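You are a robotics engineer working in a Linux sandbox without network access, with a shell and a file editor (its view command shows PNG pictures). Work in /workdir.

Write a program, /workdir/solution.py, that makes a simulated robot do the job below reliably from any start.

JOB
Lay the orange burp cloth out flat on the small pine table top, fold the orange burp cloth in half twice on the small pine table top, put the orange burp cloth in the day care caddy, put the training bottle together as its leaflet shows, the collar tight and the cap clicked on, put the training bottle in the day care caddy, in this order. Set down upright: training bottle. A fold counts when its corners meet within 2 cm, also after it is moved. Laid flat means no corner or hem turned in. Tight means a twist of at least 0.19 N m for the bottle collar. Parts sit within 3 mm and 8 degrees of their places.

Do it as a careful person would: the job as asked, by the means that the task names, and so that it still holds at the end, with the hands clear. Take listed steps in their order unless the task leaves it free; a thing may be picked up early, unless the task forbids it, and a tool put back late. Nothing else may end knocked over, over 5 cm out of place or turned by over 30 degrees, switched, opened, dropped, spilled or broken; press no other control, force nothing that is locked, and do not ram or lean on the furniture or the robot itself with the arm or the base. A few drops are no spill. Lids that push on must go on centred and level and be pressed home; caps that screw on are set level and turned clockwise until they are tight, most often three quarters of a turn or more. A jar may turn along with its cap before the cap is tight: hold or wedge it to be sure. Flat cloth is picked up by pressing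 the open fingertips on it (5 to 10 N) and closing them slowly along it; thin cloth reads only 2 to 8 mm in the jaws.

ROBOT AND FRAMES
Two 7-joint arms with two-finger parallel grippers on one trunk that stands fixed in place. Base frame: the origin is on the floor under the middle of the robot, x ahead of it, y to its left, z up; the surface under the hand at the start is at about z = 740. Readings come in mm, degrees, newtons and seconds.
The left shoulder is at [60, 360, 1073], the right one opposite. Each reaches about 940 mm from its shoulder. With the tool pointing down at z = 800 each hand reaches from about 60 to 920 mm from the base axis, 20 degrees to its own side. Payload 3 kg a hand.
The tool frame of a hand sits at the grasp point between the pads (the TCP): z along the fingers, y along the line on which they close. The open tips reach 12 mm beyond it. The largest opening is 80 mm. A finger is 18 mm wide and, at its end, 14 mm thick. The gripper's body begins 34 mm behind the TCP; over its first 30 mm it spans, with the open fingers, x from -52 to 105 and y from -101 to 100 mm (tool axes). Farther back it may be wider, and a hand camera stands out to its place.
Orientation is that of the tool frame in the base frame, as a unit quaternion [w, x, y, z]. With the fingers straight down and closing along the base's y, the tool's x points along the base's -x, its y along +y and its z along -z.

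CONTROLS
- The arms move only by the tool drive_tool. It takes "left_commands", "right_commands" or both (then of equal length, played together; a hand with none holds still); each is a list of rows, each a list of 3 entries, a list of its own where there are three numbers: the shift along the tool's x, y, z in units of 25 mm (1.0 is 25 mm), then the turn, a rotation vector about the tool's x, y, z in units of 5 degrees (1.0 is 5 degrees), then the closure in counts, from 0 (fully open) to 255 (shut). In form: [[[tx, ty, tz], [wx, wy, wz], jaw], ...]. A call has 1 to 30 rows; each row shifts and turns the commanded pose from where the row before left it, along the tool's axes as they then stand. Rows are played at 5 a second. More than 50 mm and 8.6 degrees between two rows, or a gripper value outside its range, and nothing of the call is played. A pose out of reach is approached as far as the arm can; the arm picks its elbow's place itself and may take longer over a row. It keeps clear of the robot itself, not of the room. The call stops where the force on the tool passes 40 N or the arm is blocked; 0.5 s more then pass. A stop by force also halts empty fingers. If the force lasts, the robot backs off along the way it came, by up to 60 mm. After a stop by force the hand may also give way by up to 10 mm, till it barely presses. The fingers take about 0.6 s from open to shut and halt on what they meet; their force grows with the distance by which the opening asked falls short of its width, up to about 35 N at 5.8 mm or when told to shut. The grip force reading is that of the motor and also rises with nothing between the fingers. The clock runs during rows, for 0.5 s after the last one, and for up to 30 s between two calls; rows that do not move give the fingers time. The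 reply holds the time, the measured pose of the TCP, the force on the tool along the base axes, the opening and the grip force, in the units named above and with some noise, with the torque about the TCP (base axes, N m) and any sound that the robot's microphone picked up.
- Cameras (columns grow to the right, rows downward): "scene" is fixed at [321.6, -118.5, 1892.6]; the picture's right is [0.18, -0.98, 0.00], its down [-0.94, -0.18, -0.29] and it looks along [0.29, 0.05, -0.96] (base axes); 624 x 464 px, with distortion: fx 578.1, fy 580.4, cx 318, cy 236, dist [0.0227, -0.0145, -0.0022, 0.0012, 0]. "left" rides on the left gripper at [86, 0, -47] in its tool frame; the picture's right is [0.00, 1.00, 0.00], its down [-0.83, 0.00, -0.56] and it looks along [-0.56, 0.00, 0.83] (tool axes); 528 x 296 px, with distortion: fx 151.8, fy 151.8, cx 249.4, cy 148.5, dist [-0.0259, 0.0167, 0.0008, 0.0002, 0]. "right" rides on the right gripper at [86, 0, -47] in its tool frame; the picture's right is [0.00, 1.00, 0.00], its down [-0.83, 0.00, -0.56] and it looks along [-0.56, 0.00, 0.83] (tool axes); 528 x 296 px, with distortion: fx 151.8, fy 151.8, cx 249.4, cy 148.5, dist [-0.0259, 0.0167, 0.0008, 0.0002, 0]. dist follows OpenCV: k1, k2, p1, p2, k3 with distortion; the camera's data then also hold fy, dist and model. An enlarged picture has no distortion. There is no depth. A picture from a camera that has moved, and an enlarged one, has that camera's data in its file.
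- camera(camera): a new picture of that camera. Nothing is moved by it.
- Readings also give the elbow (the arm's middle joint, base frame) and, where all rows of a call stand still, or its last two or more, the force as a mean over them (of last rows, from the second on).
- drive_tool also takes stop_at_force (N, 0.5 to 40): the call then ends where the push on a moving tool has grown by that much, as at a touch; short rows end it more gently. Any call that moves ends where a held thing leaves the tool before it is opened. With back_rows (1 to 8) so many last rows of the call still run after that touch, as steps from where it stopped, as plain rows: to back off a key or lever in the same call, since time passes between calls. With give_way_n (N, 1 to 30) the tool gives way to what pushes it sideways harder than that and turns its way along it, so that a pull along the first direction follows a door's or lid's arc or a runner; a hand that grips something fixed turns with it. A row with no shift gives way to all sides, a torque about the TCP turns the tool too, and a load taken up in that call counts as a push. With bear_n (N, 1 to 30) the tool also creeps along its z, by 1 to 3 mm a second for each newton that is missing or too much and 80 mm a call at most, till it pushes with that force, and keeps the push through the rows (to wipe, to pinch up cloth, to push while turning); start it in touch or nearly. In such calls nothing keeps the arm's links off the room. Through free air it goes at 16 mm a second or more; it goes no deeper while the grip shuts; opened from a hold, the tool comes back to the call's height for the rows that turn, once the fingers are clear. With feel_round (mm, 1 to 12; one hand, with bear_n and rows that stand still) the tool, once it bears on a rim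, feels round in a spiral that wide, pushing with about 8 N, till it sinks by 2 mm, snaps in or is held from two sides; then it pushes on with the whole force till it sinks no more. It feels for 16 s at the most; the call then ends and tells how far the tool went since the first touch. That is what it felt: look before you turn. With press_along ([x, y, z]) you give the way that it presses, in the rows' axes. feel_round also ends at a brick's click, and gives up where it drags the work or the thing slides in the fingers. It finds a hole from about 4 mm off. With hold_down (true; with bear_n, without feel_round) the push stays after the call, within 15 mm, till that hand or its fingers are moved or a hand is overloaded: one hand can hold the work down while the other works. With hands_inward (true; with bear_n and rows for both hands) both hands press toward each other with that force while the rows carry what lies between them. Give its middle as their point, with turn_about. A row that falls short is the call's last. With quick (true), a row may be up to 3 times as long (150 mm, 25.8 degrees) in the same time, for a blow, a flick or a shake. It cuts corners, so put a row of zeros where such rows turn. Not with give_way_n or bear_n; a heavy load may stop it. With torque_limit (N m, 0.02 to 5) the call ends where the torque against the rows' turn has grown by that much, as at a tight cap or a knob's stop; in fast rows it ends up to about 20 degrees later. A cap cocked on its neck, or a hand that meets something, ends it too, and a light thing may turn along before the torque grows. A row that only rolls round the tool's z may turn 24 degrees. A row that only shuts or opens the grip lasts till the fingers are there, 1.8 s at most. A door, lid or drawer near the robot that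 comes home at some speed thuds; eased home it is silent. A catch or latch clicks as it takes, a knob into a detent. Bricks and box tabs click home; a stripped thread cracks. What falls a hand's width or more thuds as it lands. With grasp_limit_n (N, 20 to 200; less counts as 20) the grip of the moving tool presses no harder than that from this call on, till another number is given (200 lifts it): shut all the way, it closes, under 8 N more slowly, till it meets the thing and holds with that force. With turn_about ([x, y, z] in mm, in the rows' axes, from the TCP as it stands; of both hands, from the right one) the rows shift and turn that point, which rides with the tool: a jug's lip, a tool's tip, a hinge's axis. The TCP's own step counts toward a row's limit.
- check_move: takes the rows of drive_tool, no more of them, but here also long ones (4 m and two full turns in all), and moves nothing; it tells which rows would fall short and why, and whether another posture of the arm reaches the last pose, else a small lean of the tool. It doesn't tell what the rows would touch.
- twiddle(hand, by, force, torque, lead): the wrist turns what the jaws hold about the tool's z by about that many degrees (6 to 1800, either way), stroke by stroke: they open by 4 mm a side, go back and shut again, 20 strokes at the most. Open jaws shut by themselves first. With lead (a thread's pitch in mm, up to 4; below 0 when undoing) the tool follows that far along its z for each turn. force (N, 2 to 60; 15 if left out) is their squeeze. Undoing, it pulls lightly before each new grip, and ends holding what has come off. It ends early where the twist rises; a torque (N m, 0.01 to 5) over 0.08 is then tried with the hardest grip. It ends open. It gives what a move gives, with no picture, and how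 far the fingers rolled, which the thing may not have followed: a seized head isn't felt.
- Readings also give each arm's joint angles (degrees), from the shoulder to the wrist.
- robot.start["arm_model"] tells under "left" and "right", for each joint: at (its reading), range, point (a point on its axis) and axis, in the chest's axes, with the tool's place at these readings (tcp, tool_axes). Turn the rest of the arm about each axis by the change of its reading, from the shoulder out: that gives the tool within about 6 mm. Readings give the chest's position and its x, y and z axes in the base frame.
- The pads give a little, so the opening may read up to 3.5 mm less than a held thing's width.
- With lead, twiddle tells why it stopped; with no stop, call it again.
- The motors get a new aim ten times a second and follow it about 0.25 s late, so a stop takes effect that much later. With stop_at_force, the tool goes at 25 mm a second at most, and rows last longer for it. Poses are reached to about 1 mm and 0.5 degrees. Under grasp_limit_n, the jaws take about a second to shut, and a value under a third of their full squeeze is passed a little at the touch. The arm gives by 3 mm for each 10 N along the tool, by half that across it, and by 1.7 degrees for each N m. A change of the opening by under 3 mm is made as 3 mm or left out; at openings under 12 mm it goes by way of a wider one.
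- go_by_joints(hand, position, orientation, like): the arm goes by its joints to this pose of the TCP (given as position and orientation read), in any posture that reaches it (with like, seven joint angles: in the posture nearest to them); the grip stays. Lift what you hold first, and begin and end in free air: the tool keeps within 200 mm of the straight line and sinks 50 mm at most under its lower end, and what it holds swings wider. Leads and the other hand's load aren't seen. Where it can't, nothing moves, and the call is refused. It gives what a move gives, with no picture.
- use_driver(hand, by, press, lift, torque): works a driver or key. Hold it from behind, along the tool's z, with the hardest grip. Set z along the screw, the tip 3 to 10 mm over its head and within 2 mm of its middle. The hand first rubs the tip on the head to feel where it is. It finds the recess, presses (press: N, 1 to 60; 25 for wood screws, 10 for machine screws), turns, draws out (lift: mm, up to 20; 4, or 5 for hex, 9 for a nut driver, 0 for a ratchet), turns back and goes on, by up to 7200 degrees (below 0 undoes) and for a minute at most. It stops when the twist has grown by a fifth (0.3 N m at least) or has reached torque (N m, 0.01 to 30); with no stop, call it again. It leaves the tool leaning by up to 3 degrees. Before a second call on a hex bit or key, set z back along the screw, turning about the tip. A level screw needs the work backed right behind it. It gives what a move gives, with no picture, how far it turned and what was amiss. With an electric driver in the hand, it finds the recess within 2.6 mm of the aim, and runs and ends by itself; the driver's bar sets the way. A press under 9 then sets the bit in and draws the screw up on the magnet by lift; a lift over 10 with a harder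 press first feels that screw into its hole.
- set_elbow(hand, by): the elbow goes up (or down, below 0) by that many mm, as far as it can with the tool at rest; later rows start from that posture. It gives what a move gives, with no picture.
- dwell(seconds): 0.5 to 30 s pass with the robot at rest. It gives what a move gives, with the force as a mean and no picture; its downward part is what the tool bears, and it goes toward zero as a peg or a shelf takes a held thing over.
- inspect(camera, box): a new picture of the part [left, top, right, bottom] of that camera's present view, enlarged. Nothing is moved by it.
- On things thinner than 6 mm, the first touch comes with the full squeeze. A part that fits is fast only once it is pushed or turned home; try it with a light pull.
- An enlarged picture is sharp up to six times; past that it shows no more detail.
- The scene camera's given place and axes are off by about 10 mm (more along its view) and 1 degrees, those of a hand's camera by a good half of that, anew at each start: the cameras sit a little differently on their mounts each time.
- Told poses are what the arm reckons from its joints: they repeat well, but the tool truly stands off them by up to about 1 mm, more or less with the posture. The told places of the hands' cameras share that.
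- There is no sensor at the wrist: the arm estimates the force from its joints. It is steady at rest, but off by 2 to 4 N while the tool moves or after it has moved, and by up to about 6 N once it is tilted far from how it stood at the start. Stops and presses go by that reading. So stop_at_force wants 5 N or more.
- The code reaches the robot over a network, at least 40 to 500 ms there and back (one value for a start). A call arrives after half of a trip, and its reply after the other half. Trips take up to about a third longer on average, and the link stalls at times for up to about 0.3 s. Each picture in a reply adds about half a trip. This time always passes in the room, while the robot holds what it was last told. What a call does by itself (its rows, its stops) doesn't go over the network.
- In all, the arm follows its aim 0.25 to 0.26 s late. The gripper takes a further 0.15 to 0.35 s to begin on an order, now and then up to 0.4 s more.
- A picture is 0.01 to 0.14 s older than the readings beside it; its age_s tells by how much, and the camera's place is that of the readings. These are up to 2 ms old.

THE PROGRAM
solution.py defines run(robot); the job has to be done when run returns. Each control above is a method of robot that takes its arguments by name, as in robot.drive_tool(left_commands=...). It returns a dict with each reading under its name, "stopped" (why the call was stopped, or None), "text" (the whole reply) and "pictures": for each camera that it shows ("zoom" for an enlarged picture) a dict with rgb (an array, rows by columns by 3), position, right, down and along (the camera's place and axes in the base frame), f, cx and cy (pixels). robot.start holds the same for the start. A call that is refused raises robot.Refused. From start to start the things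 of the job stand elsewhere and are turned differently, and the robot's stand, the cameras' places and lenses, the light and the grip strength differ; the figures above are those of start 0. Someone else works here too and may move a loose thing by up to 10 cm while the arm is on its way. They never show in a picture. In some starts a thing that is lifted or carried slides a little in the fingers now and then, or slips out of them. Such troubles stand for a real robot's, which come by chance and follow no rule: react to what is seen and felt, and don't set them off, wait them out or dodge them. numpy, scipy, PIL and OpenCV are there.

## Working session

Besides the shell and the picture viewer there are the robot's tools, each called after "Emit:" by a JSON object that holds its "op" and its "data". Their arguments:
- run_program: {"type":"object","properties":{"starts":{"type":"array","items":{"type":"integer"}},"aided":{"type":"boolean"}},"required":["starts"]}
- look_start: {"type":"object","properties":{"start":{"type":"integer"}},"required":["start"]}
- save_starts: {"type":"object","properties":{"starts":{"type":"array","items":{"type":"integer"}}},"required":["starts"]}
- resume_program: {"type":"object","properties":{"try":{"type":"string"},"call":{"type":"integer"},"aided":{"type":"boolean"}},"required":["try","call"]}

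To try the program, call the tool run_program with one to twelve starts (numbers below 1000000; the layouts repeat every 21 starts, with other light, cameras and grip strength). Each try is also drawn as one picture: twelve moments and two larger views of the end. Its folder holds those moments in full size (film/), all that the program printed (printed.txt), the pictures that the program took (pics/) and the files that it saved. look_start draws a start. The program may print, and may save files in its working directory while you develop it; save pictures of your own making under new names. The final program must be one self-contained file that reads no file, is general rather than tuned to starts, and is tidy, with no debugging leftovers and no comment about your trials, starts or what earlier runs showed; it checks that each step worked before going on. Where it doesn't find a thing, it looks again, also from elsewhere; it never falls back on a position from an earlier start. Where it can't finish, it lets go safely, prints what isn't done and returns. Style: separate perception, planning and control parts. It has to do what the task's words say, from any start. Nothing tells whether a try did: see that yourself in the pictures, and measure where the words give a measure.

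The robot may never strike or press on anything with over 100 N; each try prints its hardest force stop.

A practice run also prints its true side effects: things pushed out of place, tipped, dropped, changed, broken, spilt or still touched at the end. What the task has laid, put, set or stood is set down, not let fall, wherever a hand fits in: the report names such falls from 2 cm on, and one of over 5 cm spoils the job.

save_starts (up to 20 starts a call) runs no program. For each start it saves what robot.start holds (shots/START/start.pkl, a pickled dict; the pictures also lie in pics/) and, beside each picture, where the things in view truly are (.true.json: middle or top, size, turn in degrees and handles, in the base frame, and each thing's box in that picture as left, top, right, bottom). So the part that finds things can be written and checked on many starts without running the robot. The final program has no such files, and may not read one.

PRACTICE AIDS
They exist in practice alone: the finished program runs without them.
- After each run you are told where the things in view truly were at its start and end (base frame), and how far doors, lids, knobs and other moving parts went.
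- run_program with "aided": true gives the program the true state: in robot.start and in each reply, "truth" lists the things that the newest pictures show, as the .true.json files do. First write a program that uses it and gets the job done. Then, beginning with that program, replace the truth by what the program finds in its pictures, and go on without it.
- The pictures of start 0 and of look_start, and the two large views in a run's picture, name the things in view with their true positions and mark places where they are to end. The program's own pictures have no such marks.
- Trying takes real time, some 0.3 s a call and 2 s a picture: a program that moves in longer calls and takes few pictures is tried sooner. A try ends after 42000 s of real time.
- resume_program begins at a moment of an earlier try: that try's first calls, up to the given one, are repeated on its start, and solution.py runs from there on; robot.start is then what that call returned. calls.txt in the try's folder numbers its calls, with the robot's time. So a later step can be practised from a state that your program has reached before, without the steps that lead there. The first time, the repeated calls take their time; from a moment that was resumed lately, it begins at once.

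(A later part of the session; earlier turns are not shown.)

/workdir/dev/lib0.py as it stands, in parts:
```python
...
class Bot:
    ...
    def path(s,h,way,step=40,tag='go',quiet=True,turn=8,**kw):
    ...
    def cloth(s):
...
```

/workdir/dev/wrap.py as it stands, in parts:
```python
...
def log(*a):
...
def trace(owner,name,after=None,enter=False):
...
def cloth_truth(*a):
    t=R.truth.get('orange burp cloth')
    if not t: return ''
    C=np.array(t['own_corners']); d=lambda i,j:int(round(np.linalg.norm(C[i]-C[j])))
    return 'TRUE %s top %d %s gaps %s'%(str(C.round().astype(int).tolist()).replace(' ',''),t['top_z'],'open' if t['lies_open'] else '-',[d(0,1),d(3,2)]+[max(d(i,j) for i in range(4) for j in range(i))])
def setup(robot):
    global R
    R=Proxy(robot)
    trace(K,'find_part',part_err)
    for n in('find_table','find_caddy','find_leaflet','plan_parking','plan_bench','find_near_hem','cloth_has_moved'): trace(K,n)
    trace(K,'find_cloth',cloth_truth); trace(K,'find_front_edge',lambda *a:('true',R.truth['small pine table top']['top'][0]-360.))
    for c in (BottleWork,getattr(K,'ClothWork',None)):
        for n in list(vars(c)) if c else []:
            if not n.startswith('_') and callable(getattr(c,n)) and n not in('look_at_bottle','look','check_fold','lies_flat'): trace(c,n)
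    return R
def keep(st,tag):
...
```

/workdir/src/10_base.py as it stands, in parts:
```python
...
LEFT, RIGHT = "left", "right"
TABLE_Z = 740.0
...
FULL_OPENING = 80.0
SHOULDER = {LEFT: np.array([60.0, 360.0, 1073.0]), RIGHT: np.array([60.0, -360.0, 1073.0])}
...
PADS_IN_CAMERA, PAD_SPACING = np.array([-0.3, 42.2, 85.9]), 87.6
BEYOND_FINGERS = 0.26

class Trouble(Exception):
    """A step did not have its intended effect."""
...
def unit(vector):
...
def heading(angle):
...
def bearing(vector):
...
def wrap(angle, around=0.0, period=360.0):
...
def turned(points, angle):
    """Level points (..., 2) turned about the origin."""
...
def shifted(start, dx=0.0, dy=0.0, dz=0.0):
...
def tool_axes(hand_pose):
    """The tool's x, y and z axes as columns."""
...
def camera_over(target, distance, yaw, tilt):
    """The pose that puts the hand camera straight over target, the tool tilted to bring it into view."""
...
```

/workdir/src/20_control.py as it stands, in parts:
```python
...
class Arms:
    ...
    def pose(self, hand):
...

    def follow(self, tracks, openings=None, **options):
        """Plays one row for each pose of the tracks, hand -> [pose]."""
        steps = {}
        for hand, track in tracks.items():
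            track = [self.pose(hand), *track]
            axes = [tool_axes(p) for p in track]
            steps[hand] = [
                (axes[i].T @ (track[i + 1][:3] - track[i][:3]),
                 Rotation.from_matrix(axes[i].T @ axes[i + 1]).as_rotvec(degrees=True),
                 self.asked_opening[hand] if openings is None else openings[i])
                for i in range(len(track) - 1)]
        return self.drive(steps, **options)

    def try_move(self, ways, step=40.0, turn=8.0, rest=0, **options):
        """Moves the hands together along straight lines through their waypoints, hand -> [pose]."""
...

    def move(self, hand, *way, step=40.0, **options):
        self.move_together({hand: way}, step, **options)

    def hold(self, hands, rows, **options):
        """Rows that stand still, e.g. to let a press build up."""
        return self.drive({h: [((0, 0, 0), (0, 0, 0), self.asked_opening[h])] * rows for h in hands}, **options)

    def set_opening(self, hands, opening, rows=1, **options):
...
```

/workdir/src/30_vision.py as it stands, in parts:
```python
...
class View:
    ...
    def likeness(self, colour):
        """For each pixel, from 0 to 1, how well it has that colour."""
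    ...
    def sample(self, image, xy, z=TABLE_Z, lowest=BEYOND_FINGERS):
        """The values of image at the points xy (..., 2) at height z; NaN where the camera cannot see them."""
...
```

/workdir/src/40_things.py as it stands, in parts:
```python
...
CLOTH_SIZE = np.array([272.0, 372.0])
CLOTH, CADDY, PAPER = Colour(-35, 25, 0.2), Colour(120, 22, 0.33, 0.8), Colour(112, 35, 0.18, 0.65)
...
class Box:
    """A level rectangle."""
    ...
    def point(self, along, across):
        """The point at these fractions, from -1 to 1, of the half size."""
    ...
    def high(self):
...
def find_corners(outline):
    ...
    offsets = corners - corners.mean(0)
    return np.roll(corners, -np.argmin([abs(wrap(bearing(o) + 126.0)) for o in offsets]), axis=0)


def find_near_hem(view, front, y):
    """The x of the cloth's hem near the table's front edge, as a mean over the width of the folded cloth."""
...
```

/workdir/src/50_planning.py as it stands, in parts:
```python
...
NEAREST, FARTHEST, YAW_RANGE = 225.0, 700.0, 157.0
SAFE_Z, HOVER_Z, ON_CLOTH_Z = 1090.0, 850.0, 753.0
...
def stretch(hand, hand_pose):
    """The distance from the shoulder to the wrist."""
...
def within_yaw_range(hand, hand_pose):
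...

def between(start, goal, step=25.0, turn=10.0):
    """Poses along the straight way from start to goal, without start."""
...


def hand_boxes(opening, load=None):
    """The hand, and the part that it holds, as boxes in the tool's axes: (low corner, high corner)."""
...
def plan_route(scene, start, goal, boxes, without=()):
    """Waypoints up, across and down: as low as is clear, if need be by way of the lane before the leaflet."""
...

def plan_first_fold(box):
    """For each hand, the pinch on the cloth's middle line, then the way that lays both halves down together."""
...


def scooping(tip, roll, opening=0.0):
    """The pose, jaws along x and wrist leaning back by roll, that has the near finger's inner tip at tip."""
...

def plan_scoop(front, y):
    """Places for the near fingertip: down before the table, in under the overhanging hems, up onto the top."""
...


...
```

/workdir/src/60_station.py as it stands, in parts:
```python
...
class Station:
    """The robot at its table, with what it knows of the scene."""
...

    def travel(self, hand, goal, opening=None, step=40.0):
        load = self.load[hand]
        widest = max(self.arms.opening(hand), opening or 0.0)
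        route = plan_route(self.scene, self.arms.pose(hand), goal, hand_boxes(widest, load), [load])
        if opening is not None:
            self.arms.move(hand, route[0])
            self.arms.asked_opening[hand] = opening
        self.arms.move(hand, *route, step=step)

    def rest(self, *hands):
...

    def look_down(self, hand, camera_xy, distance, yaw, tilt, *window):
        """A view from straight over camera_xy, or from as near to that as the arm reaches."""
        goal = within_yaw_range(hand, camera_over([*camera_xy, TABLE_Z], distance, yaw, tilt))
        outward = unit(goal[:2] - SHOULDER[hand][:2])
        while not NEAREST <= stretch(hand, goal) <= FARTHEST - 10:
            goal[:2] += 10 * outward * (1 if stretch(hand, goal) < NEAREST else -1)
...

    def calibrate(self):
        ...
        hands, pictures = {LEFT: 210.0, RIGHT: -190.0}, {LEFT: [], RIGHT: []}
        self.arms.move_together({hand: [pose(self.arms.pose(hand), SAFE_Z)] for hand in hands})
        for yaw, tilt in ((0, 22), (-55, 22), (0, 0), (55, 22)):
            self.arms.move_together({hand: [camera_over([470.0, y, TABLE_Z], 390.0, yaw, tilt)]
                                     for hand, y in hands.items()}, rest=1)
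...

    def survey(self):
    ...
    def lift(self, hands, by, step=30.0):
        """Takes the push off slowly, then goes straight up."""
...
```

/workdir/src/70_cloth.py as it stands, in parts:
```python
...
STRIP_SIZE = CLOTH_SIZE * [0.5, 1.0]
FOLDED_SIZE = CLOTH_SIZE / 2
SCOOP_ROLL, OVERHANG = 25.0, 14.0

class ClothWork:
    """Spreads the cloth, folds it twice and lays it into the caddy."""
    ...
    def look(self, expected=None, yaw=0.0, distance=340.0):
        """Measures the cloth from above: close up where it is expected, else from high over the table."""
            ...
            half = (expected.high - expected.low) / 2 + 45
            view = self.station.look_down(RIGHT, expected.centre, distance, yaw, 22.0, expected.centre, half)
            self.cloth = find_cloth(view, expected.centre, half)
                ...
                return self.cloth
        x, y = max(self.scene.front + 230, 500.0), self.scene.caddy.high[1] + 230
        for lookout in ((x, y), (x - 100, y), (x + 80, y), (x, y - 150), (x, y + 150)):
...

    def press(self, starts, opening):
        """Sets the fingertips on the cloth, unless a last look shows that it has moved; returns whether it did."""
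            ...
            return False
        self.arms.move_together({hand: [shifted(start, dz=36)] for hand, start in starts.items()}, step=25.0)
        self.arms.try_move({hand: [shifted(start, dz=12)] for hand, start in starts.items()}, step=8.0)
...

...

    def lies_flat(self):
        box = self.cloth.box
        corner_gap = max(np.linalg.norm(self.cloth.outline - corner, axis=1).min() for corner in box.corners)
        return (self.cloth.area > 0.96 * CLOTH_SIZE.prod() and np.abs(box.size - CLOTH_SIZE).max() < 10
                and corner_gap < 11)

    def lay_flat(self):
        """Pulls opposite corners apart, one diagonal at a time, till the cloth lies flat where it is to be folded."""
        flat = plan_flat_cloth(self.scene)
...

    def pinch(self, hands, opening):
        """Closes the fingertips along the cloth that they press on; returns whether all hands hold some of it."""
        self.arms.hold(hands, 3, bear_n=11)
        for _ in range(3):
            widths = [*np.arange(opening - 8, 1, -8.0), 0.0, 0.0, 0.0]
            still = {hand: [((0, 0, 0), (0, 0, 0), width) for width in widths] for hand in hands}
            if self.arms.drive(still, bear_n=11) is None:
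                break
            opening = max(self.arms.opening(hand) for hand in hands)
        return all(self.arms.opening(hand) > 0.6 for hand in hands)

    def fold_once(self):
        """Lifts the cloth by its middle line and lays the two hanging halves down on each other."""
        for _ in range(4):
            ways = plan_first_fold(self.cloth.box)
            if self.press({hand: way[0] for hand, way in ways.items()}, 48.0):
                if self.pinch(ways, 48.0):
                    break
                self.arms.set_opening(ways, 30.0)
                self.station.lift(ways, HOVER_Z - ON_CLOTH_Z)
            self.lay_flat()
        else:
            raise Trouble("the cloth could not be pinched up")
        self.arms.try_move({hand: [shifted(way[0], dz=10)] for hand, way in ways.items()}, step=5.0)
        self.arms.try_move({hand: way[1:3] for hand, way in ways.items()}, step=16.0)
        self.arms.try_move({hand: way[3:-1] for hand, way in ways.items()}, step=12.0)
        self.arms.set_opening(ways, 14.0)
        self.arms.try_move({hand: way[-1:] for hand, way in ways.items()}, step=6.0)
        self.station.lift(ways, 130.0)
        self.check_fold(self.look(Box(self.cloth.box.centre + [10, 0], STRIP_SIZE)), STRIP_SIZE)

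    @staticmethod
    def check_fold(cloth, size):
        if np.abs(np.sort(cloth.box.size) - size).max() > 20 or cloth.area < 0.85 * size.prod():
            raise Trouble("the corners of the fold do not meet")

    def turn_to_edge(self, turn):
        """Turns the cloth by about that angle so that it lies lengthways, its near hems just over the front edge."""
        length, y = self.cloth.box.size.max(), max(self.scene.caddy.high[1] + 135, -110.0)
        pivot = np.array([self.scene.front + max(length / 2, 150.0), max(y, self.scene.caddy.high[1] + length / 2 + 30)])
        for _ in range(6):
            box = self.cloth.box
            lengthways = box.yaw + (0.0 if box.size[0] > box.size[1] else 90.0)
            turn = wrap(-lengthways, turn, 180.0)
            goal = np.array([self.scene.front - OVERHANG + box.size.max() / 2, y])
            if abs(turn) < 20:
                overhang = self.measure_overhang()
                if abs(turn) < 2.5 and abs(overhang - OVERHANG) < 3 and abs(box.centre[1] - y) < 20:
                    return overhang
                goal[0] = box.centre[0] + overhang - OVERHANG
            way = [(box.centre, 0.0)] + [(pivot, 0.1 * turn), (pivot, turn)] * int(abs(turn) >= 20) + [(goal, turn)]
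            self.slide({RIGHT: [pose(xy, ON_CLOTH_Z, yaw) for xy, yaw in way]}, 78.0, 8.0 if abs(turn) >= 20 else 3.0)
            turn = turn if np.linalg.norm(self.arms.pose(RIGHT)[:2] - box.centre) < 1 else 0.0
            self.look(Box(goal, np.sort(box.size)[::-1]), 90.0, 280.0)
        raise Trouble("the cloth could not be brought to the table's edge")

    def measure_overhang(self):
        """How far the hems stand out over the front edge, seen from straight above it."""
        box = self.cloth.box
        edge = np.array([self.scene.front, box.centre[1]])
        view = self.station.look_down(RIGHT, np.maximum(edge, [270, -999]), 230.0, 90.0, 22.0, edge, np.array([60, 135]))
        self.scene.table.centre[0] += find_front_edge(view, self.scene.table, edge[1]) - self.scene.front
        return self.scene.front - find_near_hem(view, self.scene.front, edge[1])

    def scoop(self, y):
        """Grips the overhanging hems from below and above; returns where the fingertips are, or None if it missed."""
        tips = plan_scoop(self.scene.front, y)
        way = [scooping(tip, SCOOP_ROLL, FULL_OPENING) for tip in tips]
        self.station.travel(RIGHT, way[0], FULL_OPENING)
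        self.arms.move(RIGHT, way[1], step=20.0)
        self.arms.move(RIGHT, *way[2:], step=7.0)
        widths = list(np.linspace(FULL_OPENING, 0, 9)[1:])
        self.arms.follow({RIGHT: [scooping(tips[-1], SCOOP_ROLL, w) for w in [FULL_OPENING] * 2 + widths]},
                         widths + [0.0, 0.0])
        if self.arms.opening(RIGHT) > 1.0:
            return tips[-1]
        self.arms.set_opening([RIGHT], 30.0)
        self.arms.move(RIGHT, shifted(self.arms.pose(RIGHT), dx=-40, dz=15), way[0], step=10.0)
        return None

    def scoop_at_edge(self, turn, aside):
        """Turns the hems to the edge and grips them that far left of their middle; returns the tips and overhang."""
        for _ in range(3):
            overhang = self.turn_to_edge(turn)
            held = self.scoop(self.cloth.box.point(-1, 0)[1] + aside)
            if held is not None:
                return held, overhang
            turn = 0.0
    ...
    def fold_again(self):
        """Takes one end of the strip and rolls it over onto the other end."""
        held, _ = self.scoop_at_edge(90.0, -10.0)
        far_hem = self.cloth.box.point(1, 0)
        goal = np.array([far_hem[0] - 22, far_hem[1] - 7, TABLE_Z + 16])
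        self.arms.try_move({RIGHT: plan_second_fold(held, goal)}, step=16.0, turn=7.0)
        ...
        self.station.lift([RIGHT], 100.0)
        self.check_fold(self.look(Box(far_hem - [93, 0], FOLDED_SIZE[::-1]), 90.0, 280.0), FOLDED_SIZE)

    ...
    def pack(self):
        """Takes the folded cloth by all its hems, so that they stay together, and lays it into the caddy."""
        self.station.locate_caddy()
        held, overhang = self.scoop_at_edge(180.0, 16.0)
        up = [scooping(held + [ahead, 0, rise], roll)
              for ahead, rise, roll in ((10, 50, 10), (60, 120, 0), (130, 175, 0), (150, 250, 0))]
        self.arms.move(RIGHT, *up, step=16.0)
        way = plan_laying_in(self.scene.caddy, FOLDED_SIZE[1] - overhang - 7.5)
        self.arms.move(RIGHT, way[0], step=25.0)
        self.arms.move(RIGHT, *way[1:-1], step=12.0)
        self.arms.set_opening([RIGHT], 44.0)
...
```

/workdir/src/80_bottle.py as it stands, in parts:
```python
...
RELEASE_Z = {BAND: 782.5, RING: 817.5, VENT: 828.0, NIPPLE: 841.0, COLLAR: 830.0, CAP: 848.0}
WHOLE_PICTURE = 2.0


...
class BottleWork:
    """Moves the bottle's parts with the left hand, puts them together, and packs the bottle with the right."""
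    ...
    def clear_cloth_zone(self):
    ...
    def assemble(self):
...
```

```bash
cd /workdir && cat > dev/ed.py <<'EOF'
import re
def sub(f,a,b):
    f='/workdir/src/'+f if not f.startswith('/') else f
    s=open(f).read(); assert s.count(a)==1,(f,a[:60],s.count(a)); open(f,'w').write(s.replace(a,b))
def fn(f,name,new):
    """replace a whole def (method or function) by new text"""
    f='/workdir/src/'+f; L=open(f).read().split('\n')
    idx=[i for i,l in enumerate(L) if re.match(r'\s*def %s\('%name,l)]; assert len(idx)==1,(f,name,idx)
    i=idx[0]; ind=len(L[i])-len(L[i].lstrip()); j=i+1
    while j<len(L) and (not L[j].strip() or len(L[j])-len(L[j].lstrip())>ind): j+=1
    while not L[j-1].strip(): j-=1
    if not new.strip():
        while j<len(L)-1 and not L[j].strip(): j+=1
        L[i:j]=[]
    else: L[i:j]=new.strip('\n').split('\n')
    open(f,'w').write('\n'.join(L))
EOF
cd dev && python - <<'EOF'
from ed import *
fn('20_control.py','drive','''
    @staticmethod
    def command(shift, turn, opening):
        return [(np.asarray(shift) / 25).tolist(), (np.asarray(turn) / 5).tolist(),
                float(np.clip(255 * (1 - opening / FULL_OPENING), 0, 255))]

    def drive(self, steps, **options):
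        """Plays steps, hand -> [(shift, turn, opening)] in the tool's axes; returns why it stopped, or None."""
        for first in range(0, len(next(iter(steps.values()))), self.ROWS_PER_CALL):
            commands = {}
            for hand, rows in steps.items():
                rows = rows[first:first + self.ROWS_PER_CALL]
                commands[hand + "_commands"] = [self.command(*row) for row in rows]
                self.asked_opening[hand] = rows[-1][2]
            self.readings.update(self.robot.drive_tool(**commands, **options))
            if self.readings["stopped"]:
                return self.readings["stopped"]
        return None

    def steps_along(self, hand, track, openings=None):
        track = [self.pose(hand), *track]
        axes = [tool_axes(p) for p in track]
        return [(axes[i].T @ (track[i + 1][:3] - track[i][:3]),
                 Rotation.from_matrix(axes[i].T @ axes[i + 1]).as_rotvec(degrees=True),
                 self.asked_opening[hand] if openings is None else openings[i])
                for i in range(len(track) - 1)]

    def can_follow(self, hand, track):
        rows = [self.command(*step) for step in self.steps_along(hand, track)]
        return "fall short" not in self.robot.check_move(**{hand + "_commands": rows})["text"]
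''')
fn('20_control.py','follow','''
    def follow(self, tracks, openings=None, **options):
        """Plays one row for each pose of the tracks, hand -> [pose]."""
        return self.drive({hand: self.steps_along(hand, track, openings) for hand, track in tracks.items()}, **options)
''')
fn('20_control.py','move_together','''
    def is_at(self, goals, tolerance):
        misses = [self.pose(hand) - goal for hand, goal in goals.items()]
        return all(np.linalg.norm(miss[:3]) < tolerance and np.linalg.norm(miss[3:]) < tolerance + 1 for miss in misses)

    def move_together(self, goals, step=40.0, tolerance=3.0, **options):
        """Moves the hands straight to their goals, hand -> pose; raises Trouble if they do not get there."""
        for _ in range(3):
            stopped = self.try_move({hand: [goal] for hand, goal in goals.items()}, step, **options)
            if self.is_at(goals, tolerance):
                return
            if stopped and "reach" not in stopped:
                break
        raise Trouble(f"a hand did not get where it was sent ({stopped or 'out of reach'})")
''')
fn('20_control.py','move','''
    def move(self, hand, *way, step=40.0, **options):
        for index, goal in enumerate(way, 1):
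            if index == len(way) or not self.is_at({hand: goal}, 3.0):
                self.move_together({hand: goal}, step, **options)
''')
sub('60_station.py','{hand: [pose(self.arms.pose(hand), SAFE_Z)] for hand in hands}','{hand: pose(self.arms.pose(hand), SAFE_Z) for hand in hands}')
sub('60_station.py','{hand: [camera_over([470.0, y, TABLE_Z], 390.0, yaw, tilt)]','{hand: camera_over([470.0, y, TABLE_Z], 390.0, yaw, tilt)')
fn('60_station.py','travel','''
    def travel(self, hand, goal, opening=None, step=40.0):
        load = self.load[hand]
        widest = max(self.arms.opening(hand), opening or 0.0)
        route = plan_route(self.scene, self.arms.pose(hand), goal, hand_boxes(widest, load), [load])
        if opening is not None:
            self.arms.asked_opening[hand] = opening
        self.arms.move(hand, *route, step=step)
''')
fn('60_station.py','look_down','''
    def look_down(self, hand, camera_xy, distance, yaw, tilt, *window):
        self.travel(hand, plan_lookout(hand, camera_xy, distance, yaw, tilt), FULL_OPENING)
        return self.eyes.look(hand, *window)
''')
sub('50_planning.py','def between(','''def plan_lookout(hand, camera_xy, distance, yaw, tilt):
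    """The pose for a view from straight over camera_xy, or of the same spot from as near as the arm reaches."""
    outward = unit(np.asarray(camera_xy) - SHOULDER[hand][:2])
    for offset in np.outer(sorted(range(-400, 300, 10), key=abs), outward):
        squint = np.degrees(np.arctan(offset @ heading(yaw) / distance))
        goal = within_yaw_range(hand, camera_over([*(camera_xy + offset), TABLE_Z], distance, yaw, tilt + squint))
        if NEAREST <= stretch(hand, goal) <= FARTHEST - 10:
            return goal
    raise Trouble("a place on the table is out of the cameras' reach")


def between(''')
fn('50_planning.py','plan_first_fold','''
def plan_first_fold(cloth):
    """For each hand, the pinch on the cloth's middle line, then the way that lays both halves down together."""
    middles = {RIGHT: cloth.corners[:2].mean(0), LEFT: cloth.corners[2:].mean(0)}
    across = unit(middles[LEFT] - middles[RIGHT])
    along, ways = turned(across, -90.0), {}
    for hand, side in ((LEFT, 1), (RIGHT, -1)):
        pinch = middles[hand] - 4 * along - 16 * side * across
        stations = ((0, 0), (0, 135), (-130, 135), (-130, 118), (-80, 98), (30, 30), (70, 11), (100, 19))
        way = [pose(pinch + ahead * along, ON_CLOTH_Z + up, bearing(along) + 90 * side) for ahead, up in stations]
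        yaw = min((within_yaw_range(hand, p)[3] for p in way), key=abs)
        ways[hand] = [pose(p, p[2], yaw) for p in way]
    return ways
''')
fn('50_planning.py','plan_scoop','''
def plan_scoop(front, y, roll):
    """Places for the near fingertip: down before the table, in under the overhanging hems, up onto the top."""
    depth = FULL_OPENING * np.sin(np.radians(roll)) - 5
    stations = ((-39, 80), (-39, 0), (-35, -0.55 * depth), (-23, -0.83 * depth), (-4.5, -depth), (-1.5, -5), (1.5, 4),
                (7.5, 5))
    return [np.array([front + ahead, y, TABLE_Z + up]) for ahead, up in stations]
''')
fn('40_things.py','find_near_hem','''
def find_hem(view, start, direction, width):
    """How far the cloth reaches from start in a direction, as a mean over a band of that width."""
    steps = np.arange(0.0, 150.0, 0.5)
    points = start + turned(np.stack(np.meshgrid(steps, np.arange(-width / 2, width / 2, 0.5)), -1), direction)
    covered = np.nan_to_num(view.sample(view.likeness(CLOTH), points, TABLE_Z + 2, WHOLE_PICTURE)) > 0.5
    return np.mean((ndimage.binary_opening(covered, iterations=2) * steps).max(1))
''')
sub('10_base.py','BEYOND_FINGERS = 0.26','BEYOND_FINGERS, WHOLE_PICTURE = 0.26, 2.0')
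sub('80_bottle.py','WHOLE_PICTURE = 2.0\n','')
F='70_cloth.py'
sub(F,'SCOOP_ROLL, OVERHANG = 25.0, 14.0','OVERHANG = 14.0')
sub(F,"x, y = max(self.scene.front + 230, 500.0), self.scene.caddy.high[1] + 230","x, y = max(self.scene.front + 230, 500.0), self.scene.table.centre[1]")
sub(F,"{hand: [shifted(start, dz=36)] for hand, start in starts.items()}, step=25.0","{hand: shifted(start, dz=36) for hand, start in starts.items()}, step=25.0")
fn(F,'lies_flat','''
    def lies_flat(self):
        corners = self.cloth.corners
        sides = np.linalg.norm(np.roll(corners, -1, axis=0) - corners, axis=1)
        diagonals = np.linalg.norm(corners[:2] - corners[2:], axis=1)
        return (self.cloth.area > 0.965 * CLOTH_SIZE.prod() and np.abs(sides - np.tile(CLOTH_SIZE, 2)).max() < 8
                and diagonals.min() > np.linalg.norm(CLOTH_SIZE) - 10)
''')
fn(F,'pinch','''
    def pinch(self, hands, opening):
        """Closes the fingertips along the cloth that they press on; returns whether all hands hold some of it."""
        self.arms.hold(hands, 3, bear_n=11, grasp_limit_n=200)
        for _ in range(3):
            widths = [*np.arange(opening - 8, 1, -8.0), 0.0, 0.0, 0.0]
            still = {hand: [((0, 0, 0), (0, 0, 0), width) for width in widths] for hand in hands}
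            if self.arms.drive(still, bear_n=11) is None:
                break
            opening = max(self.arms.opening(hand) for hand in hands)
        return all(self.arms.opening(hand) > 0.6 for hand in hands)

    def pinched_evenly(self, hand):
        """Whether the two halves reach equally far from the pinch, with no pleat in either."""
        here, view = self.arms.pose(hand), self.eyes.look(hand)
        start = here[:2] - 6 * heading(here[3])
        near, far = (find_hem(view, start, self.cloth.box.yaw + turn, 16.0) for turn in (180.0, 0.0))
        return min(near, far) > 106 and abs(far - near - 6) < 10
''')
fn(F,'fold_once','''
    def fold_once(self):
        """Lifts the cloth by its middle line and lays the two hanging halves down on each other."""
        for _ in range(5):
            ways = plan_first_fold(self.cloth)
            if self.press({hand: way[0] for hand, way in ways.items()}, 48.0):
                if self.pinch(ways, 48.0) and all(self.pinched_evenly(hand) for hand in ways):
                    break
                self.arms.set_opening(ways, 48.0, rows=3, bear_n=5)
                self.station.lift(ways, HOVER_Z - ON_CLOTH_Z)
            self.lay_flat()
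        else:
            raise Trouble("the cloth could not be pinched up evenly")
        self.arms.try_move({hand: [shifted(way[0], dz=10)] for hand, way in ways.items()}, step=5.0)
        for leg in range(1, len(ways[RIGHT]) - 1):
            self.arms.try_move({hand: [way[leg]] for hand, way in ways.items()}, step=14.0)
        self.arms.set_opening(ways, 14.0)
        self.arms.try_move({hand: way[-1:] for hand, way in ways.items()}, step=6.0)
        self.station.lift(ways, 130.0)
        self.check_fold(self.look(Box(self.cloth.box.centre + [10, 0], STRIP_SIZE)), STRIP_SIZE)
''')
sub(F,"return self.scene.front - find_near_hem(view, self.scene.front, edge[1])","return find_hem(view, np.array([self.scene.front + 60, edge[1]]), 180.0, 100.0) - 60")
fn(F,'scoop','''
    def scoop(self, y):
        """Grips the overhanging hems from below and above; returns where the fingertips are, or None if it missed."""
        for roll in (25.0, 22.0, 19.0, 16.0):
            tips = plan_scoop(self.scene.front, y, roll)
            way = [scooping(tip, roll, FULL_OPENING) for tip in tips]
            self.station.travel(RIGHT, way[0], FULL_OPENING)
            if self.arms.can_follow(RIGHT, [shifted(p, dx=-4) for p in way]):
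                break
        else:
            raise Trouble("the table's front edge is out of reach")
        self.arms.move(RIGHT, way[1], step=20.0)
        if self.arms.try_move({RIGHT: way[2:]}, step=7.0) is None:
            widths = list(np.linspace(FULL_OPENING, 0, 9)[1:])
            self.arms.follow({RIGHT: [scooping(tips[-1], roll, w) for w in [FULL_OPENING] * 2 + widths]},
                             widths + [0.0, 0.0], grasp_limit_n=200)
            if self.arms.opening(RIGHT) > 1.0:
                return tips[-1]
            self.arms.set_opening([RIGHT], 30.0)
        here = self.arms.pose(RIGHT)
        self.arms.try_move({RIGHT: [shifted(here, dx=min(0.0, way[0][0] - here[0]), dz=15), way[0]]}, step=10.0)
        return None
''')
fn(F,'scoop_at_edge','''
    def scoop_at_edge(self, turn, corner, aside):
        """Turns the hems to the edge and grips them that far left of a corner; returns the tips and the overhang."""
        for _ in range(3):
            overhang = self.turn_to_edge(turn)
            held = self.scoop(self.cloth.corners[corner, 1] + aside)
            if held is not None:
                return held, overhang
            turn = 0.0
            self.look(self.cloth.box, 90.0, 280.0)
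        raise Trouble("the cloth's hems could not be gripped")
''')
sub(F,'''        held, _ = self.scoop_at_edge(90.0, -10.0)
        far_hem = self.cloth.box.point(1, 0)
        goal = np.array([far_hem[0] - 22, far_hem[1] - 7, TABLE_Z + 16])''','''        held, overhang = self.scoop_at_edge(90.0, 0, 56.0)
        far_corner = self.cloth.corners[1]
        goal = np.array([far_corner[0] - overhang - 7.5, far_corner[1] + 58, TABLE_Z + 16])''')
sub(F,"Box(far_hem - [93, 0], FOLDED_SIZE[::-1])","Box(far_corner + [-93, 68], FOLDED_SIZE[::-1])")
sub(F,"self.scoop_at_edge(180.0, 16.0)","self.scoop_at_edge(180.0, 3, -52.0)")
sub(F,"        self.arms.move(RIGHT, *up, step=16.0)","        self.arms.try_move({RIGHT: up}, step=16.0)")
sub(F,"        self.arms.move(RIGHT, *way[1:-1], step=12.0)","        self.arms.try_move({RIGHT: way[1:-1]}, step=12.0)")
sub('40_things.py','''    return np.roll(corners, -np.argmin([abs(wrap(bearing(o) + 126.0)) for o in offsets]), axis=0)''','''    return np.roll(corners, -np.argmin([abs(wrap(bearing(o) + 135.0)) for o in offsets]), axis=0)''')
sub('/workdir/dev/wrap.py',"'find_near_hem'","'find_hem'")
sub('/workdir/dev/wrap.py',"'open' if t['lies_open'] else '-'","t['lies_open']")
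sub('/workdir/dev/wrap.py',"""    for n in('find_table',""","""    trace(Arms,'can_follow')
    for n in('find_table',""")
sub('/workdir/dev/wrap.py',""",'cloth_has_moved'): trace""","""): trace""")
sub('/workdir/dev/wrap.py',"'check_fold','lies_flat')","'check_fold','lies_flat','slide','measure_overhang','scoop_at_edge')")
EOF
cd ..; cat > solution.py <<'EOF'
import sys; sys.path.insert(0,'/workdir/dev')
from wrap import *
def run(robot):
    st=Station(setup(robot))
    try:
        st.survey(); b=BottleWork(st); b.clear_cloth_zone(); keep(st,'cleared')
        c=ClothWork(st); c.lay_flat(); keep(st,'flat'); c.fold_once(); keep(st,'fold1'); c.fold_again(); keep(st,'fold2'); c.pack(); keep(st,'packed')
        b.assemble(); keep(st,'assembled')
    except Trouble as e: log('TROUBLE',str(e)); traceback.print_exc(file=open('trouble.txt','w'))
EOF
python -c "
import sys; sys.path.insert(0,'/workdir/dev')
from wrap import *"; awk 'length>120' src/*.py
```

```text
             ((-32, -101, -100), (32, 101, -34)), ((-52, -45, -100), (110, 45, -34)), ((-60, -60, -300), (60, 60, -100))]
        pivot = np.array([self.scene.front + max(length / 2, 150.0), max(y, self.scene.caddy.high[1] + length / 2 + 30)])
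        view = self.station.look_down(RIGHT, np.maximum(edge, [270, -999]), 230.0, 90.0, 22.0, edge, np.array([60, 135]))
```

Emit:
{"op": "run_program", "data": {"starts": [2,18,8,13], "aided": true}}

```text
start 2: the program ran to its end; ended at 448 s after 229 calls; force stops 0; side effects: none; picture: runs/090_start2/film.png
truly, at the start (base frame, mm): orange burp cloth middle [690.0, 0.0, 751.0], its own corners [[612.0, -114.0, 741.0], [858.0, -138.0, 746.0], [768.0, 117.0, 741.0], [522.0, 138.0, 742.0]], 60% lying open; small pine table top top [810.0, -32.0, 740.0], turned 90.0 degrees; day caddy top [670.0, -345.0, 744.0], turned -90.0 degrees; training bottle middle [731.0, 284.0, 789.0], turned -76.0 degrees; name band middle [779.0, 174.0, 749.0], turned -108.0 degrees; handle ring middle [498.0, 272.0, 757.0], turned -50.0 degrees; air vent middle [686.0, 387.0, 751.0], turned -135.0 degrees; bottle nipple middle [822.0, 292.0, 758.0], turned -51.0 degrees; bottle collar middle [635.0, 176.0, 752.0], turned 114.0 degrees; travel cap middle [545.0, 410.0, 761.0], turned -78.0 degrees; day care caddy middle [670.0, -345.0, 770.0], turned -90.0 degrees; brown pizza box left front ear middle [542.0, 801.0, 741.0], turned to -0.0 degrees (shut 90.0, open 0.0); fudge brownie middle [600.0, 608.0, 754.0], turned -87.0 degrees; lemon bar middle [600.0, 533.0, 754.0], turned -89.0 degrees; brown pizza box left side middle [541.0, 924.0, 741.0], turned to 0.0 degrees (shut 90.0, open 0.0); brown pizza box inner wall middle [660.0, 741.0, 741.0], turned to -0.0 degrees (shut 90.0, open 0.0)
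truly, at the end (base frame, mm): orange burp cloth middle [619.0, -12.0, 741.0], its own corners [[481.0, -196.0, 741.0], [754.0, -200.0, 741.0], [752.0, 169.0, 741.0], [477.0, 170.0, 741.0]], 98% lying open; small pine table top top [810.0, -32.0, 740.0], turned 90.0 degrees; day caddy top [670.0, -345.0, 744.0], turned -90.0 degrees; training bottle middle [731.0, 284.0, 789.0], turned -76.0 degrees; name band middle [813.0, 390.0, 749.0], turned -171.0 degrees; handle ring middle [498.0, 272.0, 757.0], turned -50.0 degrees; air vent middle [686.0, 387.0, 751.0], turned -135.0 degrees; bottle nipple middle [822.0, 292.0, 758.0], turned -51.0 degrees; bottle collar middle [613.0, 231.0, 752.0], turned -111.0 degrees; travel cap middle [545.0, 410.0, 761.0], turned -78.0 degrees; bottle leaflet middle [992.0, -46.0, 873.0], turned -82.0 degrees; lemon bar middle [600.0, 533.0, 754.0], turned -89.0 degrees; day care caddy middle [670.0, -345.0, 770.0], turned -90.0 degrees
truly, parts that move: brown pizza box left front ear turns from 90 (shut) to 0 (open) degrees: -0 at the start, -0 to -0 on the way, -0 at the end; brown pizza box left side turns from 90 (shut) to 0 (open) degrees: 0 at the start, 0 to 0 on the way, 0 at the end; brown pizza box inner wall turns from 90 (shut) to 0 (open) degrees: -0 at the start, -0 to -0 on the way, -0 at the end

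start 18: the program ran to its end; ended at 788 s after 430 calls; force stops 4, the hardest at 71 N; side effects: none; picture: runs/090_start18/film.png
truly, at the start (base frame, mm): orange burp cloth middle [413.0, -72.0, 751.0], its own corners [[318.0, -171.0, 741.0], [557.0, -235.0, 745.0], [509.0, 31.0, 741.0], [269.0, 91.0, 742.0]], 60% lying open; small pine table top top [610.0, -82.0, 740.0], turned 90.0 degrees; day caddy top [470.0, -395.0, 744.0], turned -90.0 degrees; training bottle middle [541.0, 211.0, 789.0], turned -7.0 degrees; name band middle [765.0, 264.0, 749.0], turned -86.0 degrees; handle ring middle [308.0, 289.0, 757.0], turned 73.0 degrees; air vent middle [415.0, 147.0, 751.0], turned 150.0 degrees; bottle nipple middle [642.0, 163.0, 758.0], turned -101.0 degrees; bottle collar middle [315.0, 158.0, 752.0], turned -32.0 degrees; travel cap middle [793.0, 166.0, 761.0], turned 102.0 degrees; bottle leaflet middle [794.0, -157.0, 873.0], turned -96.0 degrees; day care caddy middle [470.0, -395.0, 770.0], turned -90.0 degrees; chocolate chip blondie middle [510.0, 483.0, 754.0], turned -93.0 degrees
truly, at the end (base frame, mm): orange burp cloth middle [516.0, -62.0, 741.0], its own corners [[374.0, -251.0, 741.0], [648.0, -254.0, 741.0], [651.0, 123.0, 741.0], [382.0, 122.0, 741.0]], 100% lying open; small pine table top top [610.0, -82.0, 740.0], turned 90.0 degrees; day caddy top [470.0, -395.0, 744.0], turned -90.0 degrees; training bottle middle [536.0, 242.0, 789.0], turned -4.0 degrees; name band middle [765.0, 264.0, 749.0], turned -86.0 degrees; handle ring middle [308.0, 289.0, 757.0], turned 73.0 degrees; air vent middle [416.0, 172.0, 751.0], turned 133.0 degrees; bottle nipple middle [642.0, 163.0, 758.0], turned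 -101.0 degrees; bottle collar middle [426.0, 330.0, 752.0], turned 2.0 degrees; travel cap middle [793.0, 166.0, 761.0], turned 102.0 degrees; bottle leaflet middle [794.0, -157.0, 873.0], turned -96.0 degrees; lemon bar middle [400.0, 483.0, 754.0], turned -89.0 degrees; chocolate chip blondie middle [510.0, 483.0, 754.0], turned -93.0 degrees; small baking sheet middle [455.0, 520.0, 746.0], turned -90.0 degrees; fudge brownie middle [400.0, 558.0, 754.0], turned -87.0 degrees; raspberry bar middle [510.0, 558.0, 754.0], turned -91.0 degrees

start 8: the program ran to its end; ended at 83 s after 55 calls; force stops 0; side effects: none; picture: runs/090_start8/film.png
truly, at the start (base frame, mm): orange burp cloth middle [720.0, -158.0, 751.0], its own corners [[638.0, -267.0, 741.0], [879.0, -307.0, 746.0], [805.0, -46.0, 741.0], [561.0, -9.0, 742.0]], 60% lying open; small pine table top top [810.0, -132.0, 740.0], turned 90.0 degrees; day caddy top [670.0, -445.0, 744.0], turned -90.0 degrees; training bottle middle [792.0, 252.0, 789.0], turned -177.0 degrees; name band middle [716.0, 109.0, 749.0], turned 138.0 degrees; handle ring middle [508.0, 159.0, 757.0], turned -93.0 degrees; air vent middle [553.0, 281.0, 751.0], turned 30.0 degrees; bottle nipple middle [613.0, 128.0, 758.0], turned 6.0 degrees; bottle collar middle [646.0, 211.0, 752.0], turned -45.0 degrees; travel cap middle [815.0, 132.0, 761.0], turned 134.0 degrees; lemon bar middle [600.0, 433.0, 754.0], turned -89.0 degrees; chocolate chip blondie middle [710.0, 433.0, 754.0], turned -93.0 degrees; small baking sheet middle [655.0, 470.0, 746.0], turned -90.0 degrees; fudge brownie middle [600.0, 508.0, 754.0], turned -87.0 degrees; day care caddy middle [670.0, -445.0, 770.0], turned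 -90.0 degrees; raspberry bar middle [710.0, 508.0, 754.0], turned -91.0 degrees
truly, at the end (base frame, mm): orange burp cloth middle [720.0, -158.0, 751.0], its own corners [[638.0, -267.0, 741.0], [879.0, -307.0, 746.0], [805.0, -46.0, 741.0], [561.0, -9.0, 742.0]], 60% lying open; small pine table top top [810.0, -132.0, 740.0], turned 90.0 degrees; day caddy top [670.0, -445.0, 744.0], turned -90.0 degrees; training bottle middle [792.0, 252.0, 789.0], turned -177.0 degrees; name band middle [713.0, 133.0, 749.0], turned 120.0 degrees; handle ring middle [508.0, 159.0, 757.0], turned -93.0 degrees; air vent middle [553.0, 281.0, 751.0], turned 30.0 degrees; bottle nipple middle [613.0, 128.0, 758.0], turned 6.0 degrees; bottle collar middle [646.0, 211.0, 752.0], turned -45.0 degrees; travel cap middle [815.0, 132.0, 761.0], turned 134.0 degrees; day care caddy middle [670.0, -445.0, 770.0], turned -90.0 degrees; bottle leaflet middle [995.0, -149.0, 873.0], turned -94.0 degrees

start 13: the program ran to its end; ended at 255 s after 147 calls; force stops 0; side effects: none; picture: runs/090_start13/film.png
truly, at the start (base frame, mm): orange burp cloth middle [556.0, -44.0, 751.0], its own corners [[452.0, -134.0, 744.0], [684.0, -219.0, 746.0], [661.0, 51.0, 741.0], [428.0, 133.0, 742.0]], 60% lying open; small pine table top top [710.0, -33.0, 740.0], turned 90.0 degrees; day caddy top [570.0, -345.0, 744.0], turned -90.0 degrees; training bottle middle [569.0, 264.0, 789.0], turned -131.0 degrees; name band middle [652.0, 155.0, 749.0], turned -127.0 degrees; handle ring middle [458.0, 305.0, 757.0], turned -78.0 degrees; air vent middle [766.0, 267.0, 751.0], turned -74.0 degrees; bottle nipple middle [493.0, 175.0, 758.0], turned -95.0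 degrees; bottle collar middle [600.0, 368.0, 752.0], turned 12.0 degrees; travel cap middle [763.0, 344.0, 761.0], turned -23.0 degrees; lemon bar middle [500.0, 532.0, 754.0], turned -89.0 degrees; chocolate chip blondie middle [610.0, 532.0, 754.0], turned -93.0 degrees; day care caddy middle [570.0, -345.0, 770.0], turned -90.0 degrees; small baking sheet middle [555.0, 570.0, 746.0], turned -90.0 degrees; fudge brownie middle [500.0, 608.0, 754.0], turned -87.0 degrees; raspberry bar middle [610.0, 608.0, 754.0], turned -91.0 degrees
truly, at the end (base frame, mm): orange burp cloth middle [542.0, -12.0, 741.0], its own corners [[406.0, -196.0, 741.0], [677.0, -201.0, 741.0], [676.0, 167.0, 741.0], [402.0, 171.0, 741.0]], 97% lying open; small pine table top top [710.0, -33.0, 740.0], turned 90.0 degrees; day caddy top [570.0, -345.0, 744.0], turned -90.0 degrees; training bottle middle [664.0, 289.0, 789.0], turned -126.0 degrees; name band middle [735.0, 209.0, 749.0], turned -71.0 degrees; handle ring middle [458.0, 305.0, 757.0], turned -78.0 degrees; air vent middle [766.0, 267.0, 751.0], turned -74.0 degrees; bottle nipple middle [547.0, 220.0, 758.0], turned -148.0 degrees; bottle collar middle [600.0, 368.0, 752.0], turned 12.0 degrees; travel cap middle [763.0, 344.0, 761.0], turned -23.0 degrees; lemon bar middle [500.0, 532.0, 754.0], turned -89.0 degrees; day care caddy middle [570.0, -345.0, 770.0], turned -90.0 degrees; chocolate chip blondie middle [610.0, 532.0, 754.0], turned -93.0 degrees; small baking sheet middle [555.0, 570.0, 746.0], turned -90.0 degrees
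```

```bash
cd /workdir && cat > dev/st.sh <<'EOF'
#!/bin/bash
# st.sh run from-pattern [exclude-regex]
for d in /workdir/runs/$1*; do echo "== $(basename $d)"; sed -n "/${2:-KEEP cleared}/,\$p" $d/steps.log | grep -Ev "press |KEEP|${3:-zzzz}" | sed -E 's/find_cloth \[[^]]*\] (\[[^]]*\]|450.00) (750.00 )?-> /C /' | cut -c1-${W:-200}; done
EOF
chmod +x dev/st.sh; dev/st.sh 090_start13;  dev/st.sh 090_start8; dev/st.sh 090_start18 | head -24; dev/st.sh 090_start2 | head -12; grep -n "passed its limit\|blocked" runs/090_start18/calls.log | cut -c1-330
```

```text
== 090_start13
79 C 0.585 Box[557.6 -44.9][364.1 246.4]-21.3 [[452,-132],[682,-221],[657,47],[431,128]] TRUE [[452,-134,744],[684,-219,746],[661,51,741],[428,133,742]] top 777 0.6 gaps [247, 247, 435]
80 C 0.591 Box[557.7 -43.7][366.1 247.4]-21.3 [[452,-133],[684,-221],[658,49],[429,130]] TRUE [[452,-134,744],[684,-219,746],[661,51,741],[428,133,742]] top 777 0.6 gaps [247, 247, 435]
101 C 0.955 Box[544.  -18.6][280.1 377. ]-0.3 [[403,-196],[677,-207],[678,167],[405,157]] TRUE [[402,-198,741],[678,-208,741],[680,170,741],[403,160,741]] top 754 0.98 gaps [276, 277, 461]
122 C 0.967 Box[542.8 -13.7][278.6 373.7]-0.2 [[403,-194],[676,-201],[677,167],[404,171]] TRUE [[402,-197,741],[678,-203,741],[680,170,741],[403,174,741]] top 745 0.97 gaps [276, 277, 467]
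122 lay_flat -> None
134 pinch 48.00 -> True
135 find_hem [535.9 146.3] 179.84 16.00 -> 23.41
135 find_hem [535.9 146.3] -0.16 16.00 -> 48.03
135 pinched_evenly left -> False
145 C 0.953 Box[541.6 -12.5][273.6 374.2]0.5 [[408,-193],[673,-198],[671,163],[405,168]] TRUE [[406,-196,741],[677,-201,741],[676,167,741],[402,171,741]] top 748 0.97 gaps [271, 274, 463]
146 C 0.964 Box[542.1 -12.2][274.9 377.2]0.5 [[407,-194],[676,-199],[675,163],[404,170]] TRUE [[406,-196,741],[677,-201,741],[676,167,741],[402,171,741]] top 748 0.97 gaps [271, 274, 463]
147 ! lay_flat a hand did not get where it was sent (stopped in row 13 (right hand): the arm was blocked; the commanded pose is now the measured one)
147 ! fold_once a hand did not get where it was sent (stopped in row 13 (right hand): the arm was blocked; the commanded pose is now the measured one)
147 TROUBLE a hand did not get where it was sent (stopped in row 13 (right hand): the arm was blocked; the commanded pose is now the measured one)
== 090_start8
49 C 0.558 Box[ 726.6 -168.2][340.3 251.9]-5.6 [[643,-264],[881,-308],[801,-50],[569,-38]] TRUE [[638,-267,741],[879,-307,746],[805,-46,741],[561,-9,742]] top 776 0.6 gaps [244, 247, 436]
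50 C 0.496 Box[ 739.9 -187.7][242.8 317.8]18.1 [[652,-264],[887,-306],[803,-48],[576,-74]] TRUE [[638,-267,741],[879,-307,746],[805,-46,741],[561,-9,742]] top 776 0.6 gaps [244, 247, 436]
55 ! lay_flat a hand did not get where it was sent (out of reach)
55 TROUBLE a hand did not get where it was sent (out of reach)
== 090_start18
78 C 0.573 Box[412.9 -73. ][358.3 245.1]-15.5 [[322,-168],[553,-232],[504,28],[273,87]] TRUE [[318,-171,741],[557,-235,745],[509,31,741],[269,91,742]] top 776 0.6 gaps [247, 247, 435]
79 C 0.582 Box[413.5 -72.3][362.  247.4]-15.6 [[321,-168],[556,-233],[507,30],[272,90]] TRUE [[318,-171,741],[557,-235,745],[509,31,741],[269,91,742]] top 776 0.6 gaps [247, 247, 435]
100 C 0.936 Box[511.4 -64.3][276.5 382.1]-1.1 [[370,-247],[640,-248],[648,124],[377,108]] TRUE [[368,-248,746],[641,-252,741],[649,125,741],[373,110,741]] top 758 0.94 gaps [273, 276, 467]
121 C 0.974 Box[514.6 -60.5][278. 375.]0.0 [[378,-247],[649,-246],[649,126],[378,122]] TRUE [[373,-250,741],[650,-251,741],[650,127,741],[375,124,741]] top 743 0.99 gaps [277, 275, 468]
121 lay_flat -> None
133 pinch 48.00 -> True
134 find_hem [507.8 101.5] 180.00 16.00 -> 71.53
134 find_hem [507.8 101.5] 0.00 16.00 -> 54.73
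134 pinched_evenly left -> False
144 C 0.926 Box[509.7 -57.6][269. 375.]0.0 [[378,-241],[642,-240],[627,126],[384,116]] TRUE [[374,-244,741],[647,-246,741],[631,129,741],[381,121,741]] top 755 0.97 gaps [273, 250, 453]
145 C 0.939 Box[511.2 -57.1][270. 378.]0.0 [[376,-241],[645,-241],[630,128],[383,119]] TRUE [[374,-244,741],[647,-246,741],[631,129,741],[381,121,741]] top 755 0.97 gaps [273, 250, 453]
166 C 0.964 Box[516.1 -61.5][272.2 380.8]-0.9 [[380,-249],[646,-245],[649,122],[384,118]] TRUE [[376,-251,741],[648,-249,741],[649,123,741],[381,121,741]] top 751 0.98 gaps [272, 268, 463]
187 C 0.988 Box[514.4 -60.3][277.9 380.5]-0.7 [[376,-248],[646,-250],[648,123],[378,122]] TRUE [[371,-251,741],[647,-255,741],[649,124,741],[375,124,741]] top 745 0.99 gaps [276, 274, 467]
187 lay_flat -> None
199 pinch 48.00 -> True
200 find_hem [508.4 100. ] 179.32 16.00 -> 75.11
200 find_hem [508.4 100. ] -0.68 16.00 -> 54.23
200 pinched_evenly left -> False
210 C 0.921 Box[508.3 -58.9][270. 378.]0.0 [[375,-241],[640,-244],[621,124],[389,119]] TRUE [[372,-245,741],[647,-248,741],[624,129,741],[384,123,741]] top 758 0.95 gaps [275, 240, 455]
211 C 0.933 Box[509.3 -57.9][272. 380.]0.0 [[374,-242],[644,-244],[622,128],[386,121]] TRUE [[372,-245,741],[647,-248,741],[624,129,741],[384,123,741]] top 758 0.95 gaps [275, 240, 455]
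232 C 0.973 Box[517.  -60.6][273.4 381.2]-1.4 [[378,-247],[646,-247],[649,124],[386,120]] TRUE [[374,-250,741],[647,-252,741],[650,125,741],[384,123,741]] top 749 0.99 gaps [273, 266, 466]
253 C 0.992 Box[515.3 -59.4][278.7 380.8]-0.5 [[376,-247],[647,-250],[649,124],[379,123]] TRUE [[373,-250,741],[648,-254,741],[650,125,741],[376,125,741]] top 745 1.0 gaps [275, 274, 467]
253 lay_flat -> None
== 090_start2
65 C 0.578 Box[690.2  -2.8][358.9 246.4]-6.3 [[616,-112],[856,-134],[763,112],[525,132]] TRUE [[612,-114,741],[858,-138,746],[768,117,741],[522,138,742]] top 776 0.6 gaps [247, 247, 435]
66 C 0.586 Box[690.2  -1.3][360.4 248.4]-6.0 [[613,-111],[857,-135],[764,115],[523,135]] TRUE [[612,-114,741],[858,-138,746],[768,117,741],[522,138,742]] top 776 0.6 gaps [247, 247, 435]
87 C 0.937 Box[623.6 -13. ][280.4 370. ]-0.2 [[484,-197],[755,-199],[753,171],[494,165]] TRUE [[482,-199,741],[758,-203,741],[758,173,741],[493,169,741]] top 755 0.96 gaps [276, 265, 463]
108 C 0.971 Box[623.  -12.3][279.5 373.7]-0.2 [[484,-195],[754,-200],[754,170],[484,171]] TRUE [[483,-198,741],[758,-204,741],[757,174,741],[482,174,741]] top 745 0.98 gaps [275, 275, 468]
108 lay_flat -> None
120 pinch 48.00 -> True
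121 find_hem [615.2 148.1] 179.83 16.00 -> 92.34
121 find_hem [615.2 148.1] -0.17 16.00 -> 72.31
121 pinched_evenly left -> False
131 C 0.954 Box[618.4 -11.2][276.3 371.8]0.3 [[483,-192],[747,-195],[747,162],[481,166]] TRUE [[481,-196,741],[754,-200,741],[752,169,741],[477,170,741]] top 751 0.98 gaps [273, 275, 462]
132 C 0.965 Box[618.8 -10.5][277.3 375.7]0.6 [[482,-192],[750,-197],[749,163],[479,168]] TRUE [[481,-196,741],[754,-200,741],[752,169,741],[477,170,741]] top 751 0.98 gaps [273, 275, 462]
126:90 126.3 drive_tool {'bear_n': 5} l[2] [487.5, 8.7, 753.9] F[-0.1, 0.4, 1.2] Tz0.28 w0.0 g0.1 r[2] [340.3, -146.9, 755.0] F[1.0, 0.5, 0.1] Tz0.05 w0.0 g24.9 ["left joints allow a turn about the tool's z of: [300.0, 0.0]", "right joints allow a turn about the tool's z of: [30.0, -20.0]", 'stopped in row 2 (right hand): the fo
361:288 516.9 drive_tool {'bear_n': 5} l[2] [606.0, 104.7, 753.6] F[-0.5, -0.1, 1.2] Tz0.13 w0.0 g27.4 r[2] [388.4, -217.5, 753.8] F[-1.7, -1.6, -1.6] Tz0.04 w0.0 g26.7 ["left joints allow a turn about the tool's z of: [360.0, -40.0]", "right joints allow a turn about the tool's z of: [60.0, -360.0]", 'stopped in row 2 (right ha
439:354 642.5 drive_tool {'bear_n': 5} l[2] [607.7, 102.5, 754.0] F[-0.1, 1.7, 0.9] Tz0.23 w0.0 g26.8 r[2] [391.0, -219.0, 753.4] F[-4.1, -1.8, 23.0] Tz0.15 w0.0 g23.9 ["left joints allow a turn about the tool's z of: [350.0, -40.0]", "right joints allow a turn about the tool's z of: [60.0, -360.0]", 'stopped in row 2 (right han
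517:420 769.4 drive_tool {'bear_n': 5} l[2] [604.1, 104.0, 753.7] F[-1.4, -0.8, 1.9] Tz0.24 w0.0 g26.4 r[2] [391.0, -219.8, 754.3] F[1.3, -0.4, 1.3] Tz0.16 w0.0 g26.8 ["left joints allow a turn about the tool's z of: [360.0, -40.0]", "right joints allow a turn about the tool's z of: [60.0, -360.0]", 'stopped in row 2 (right hand
```

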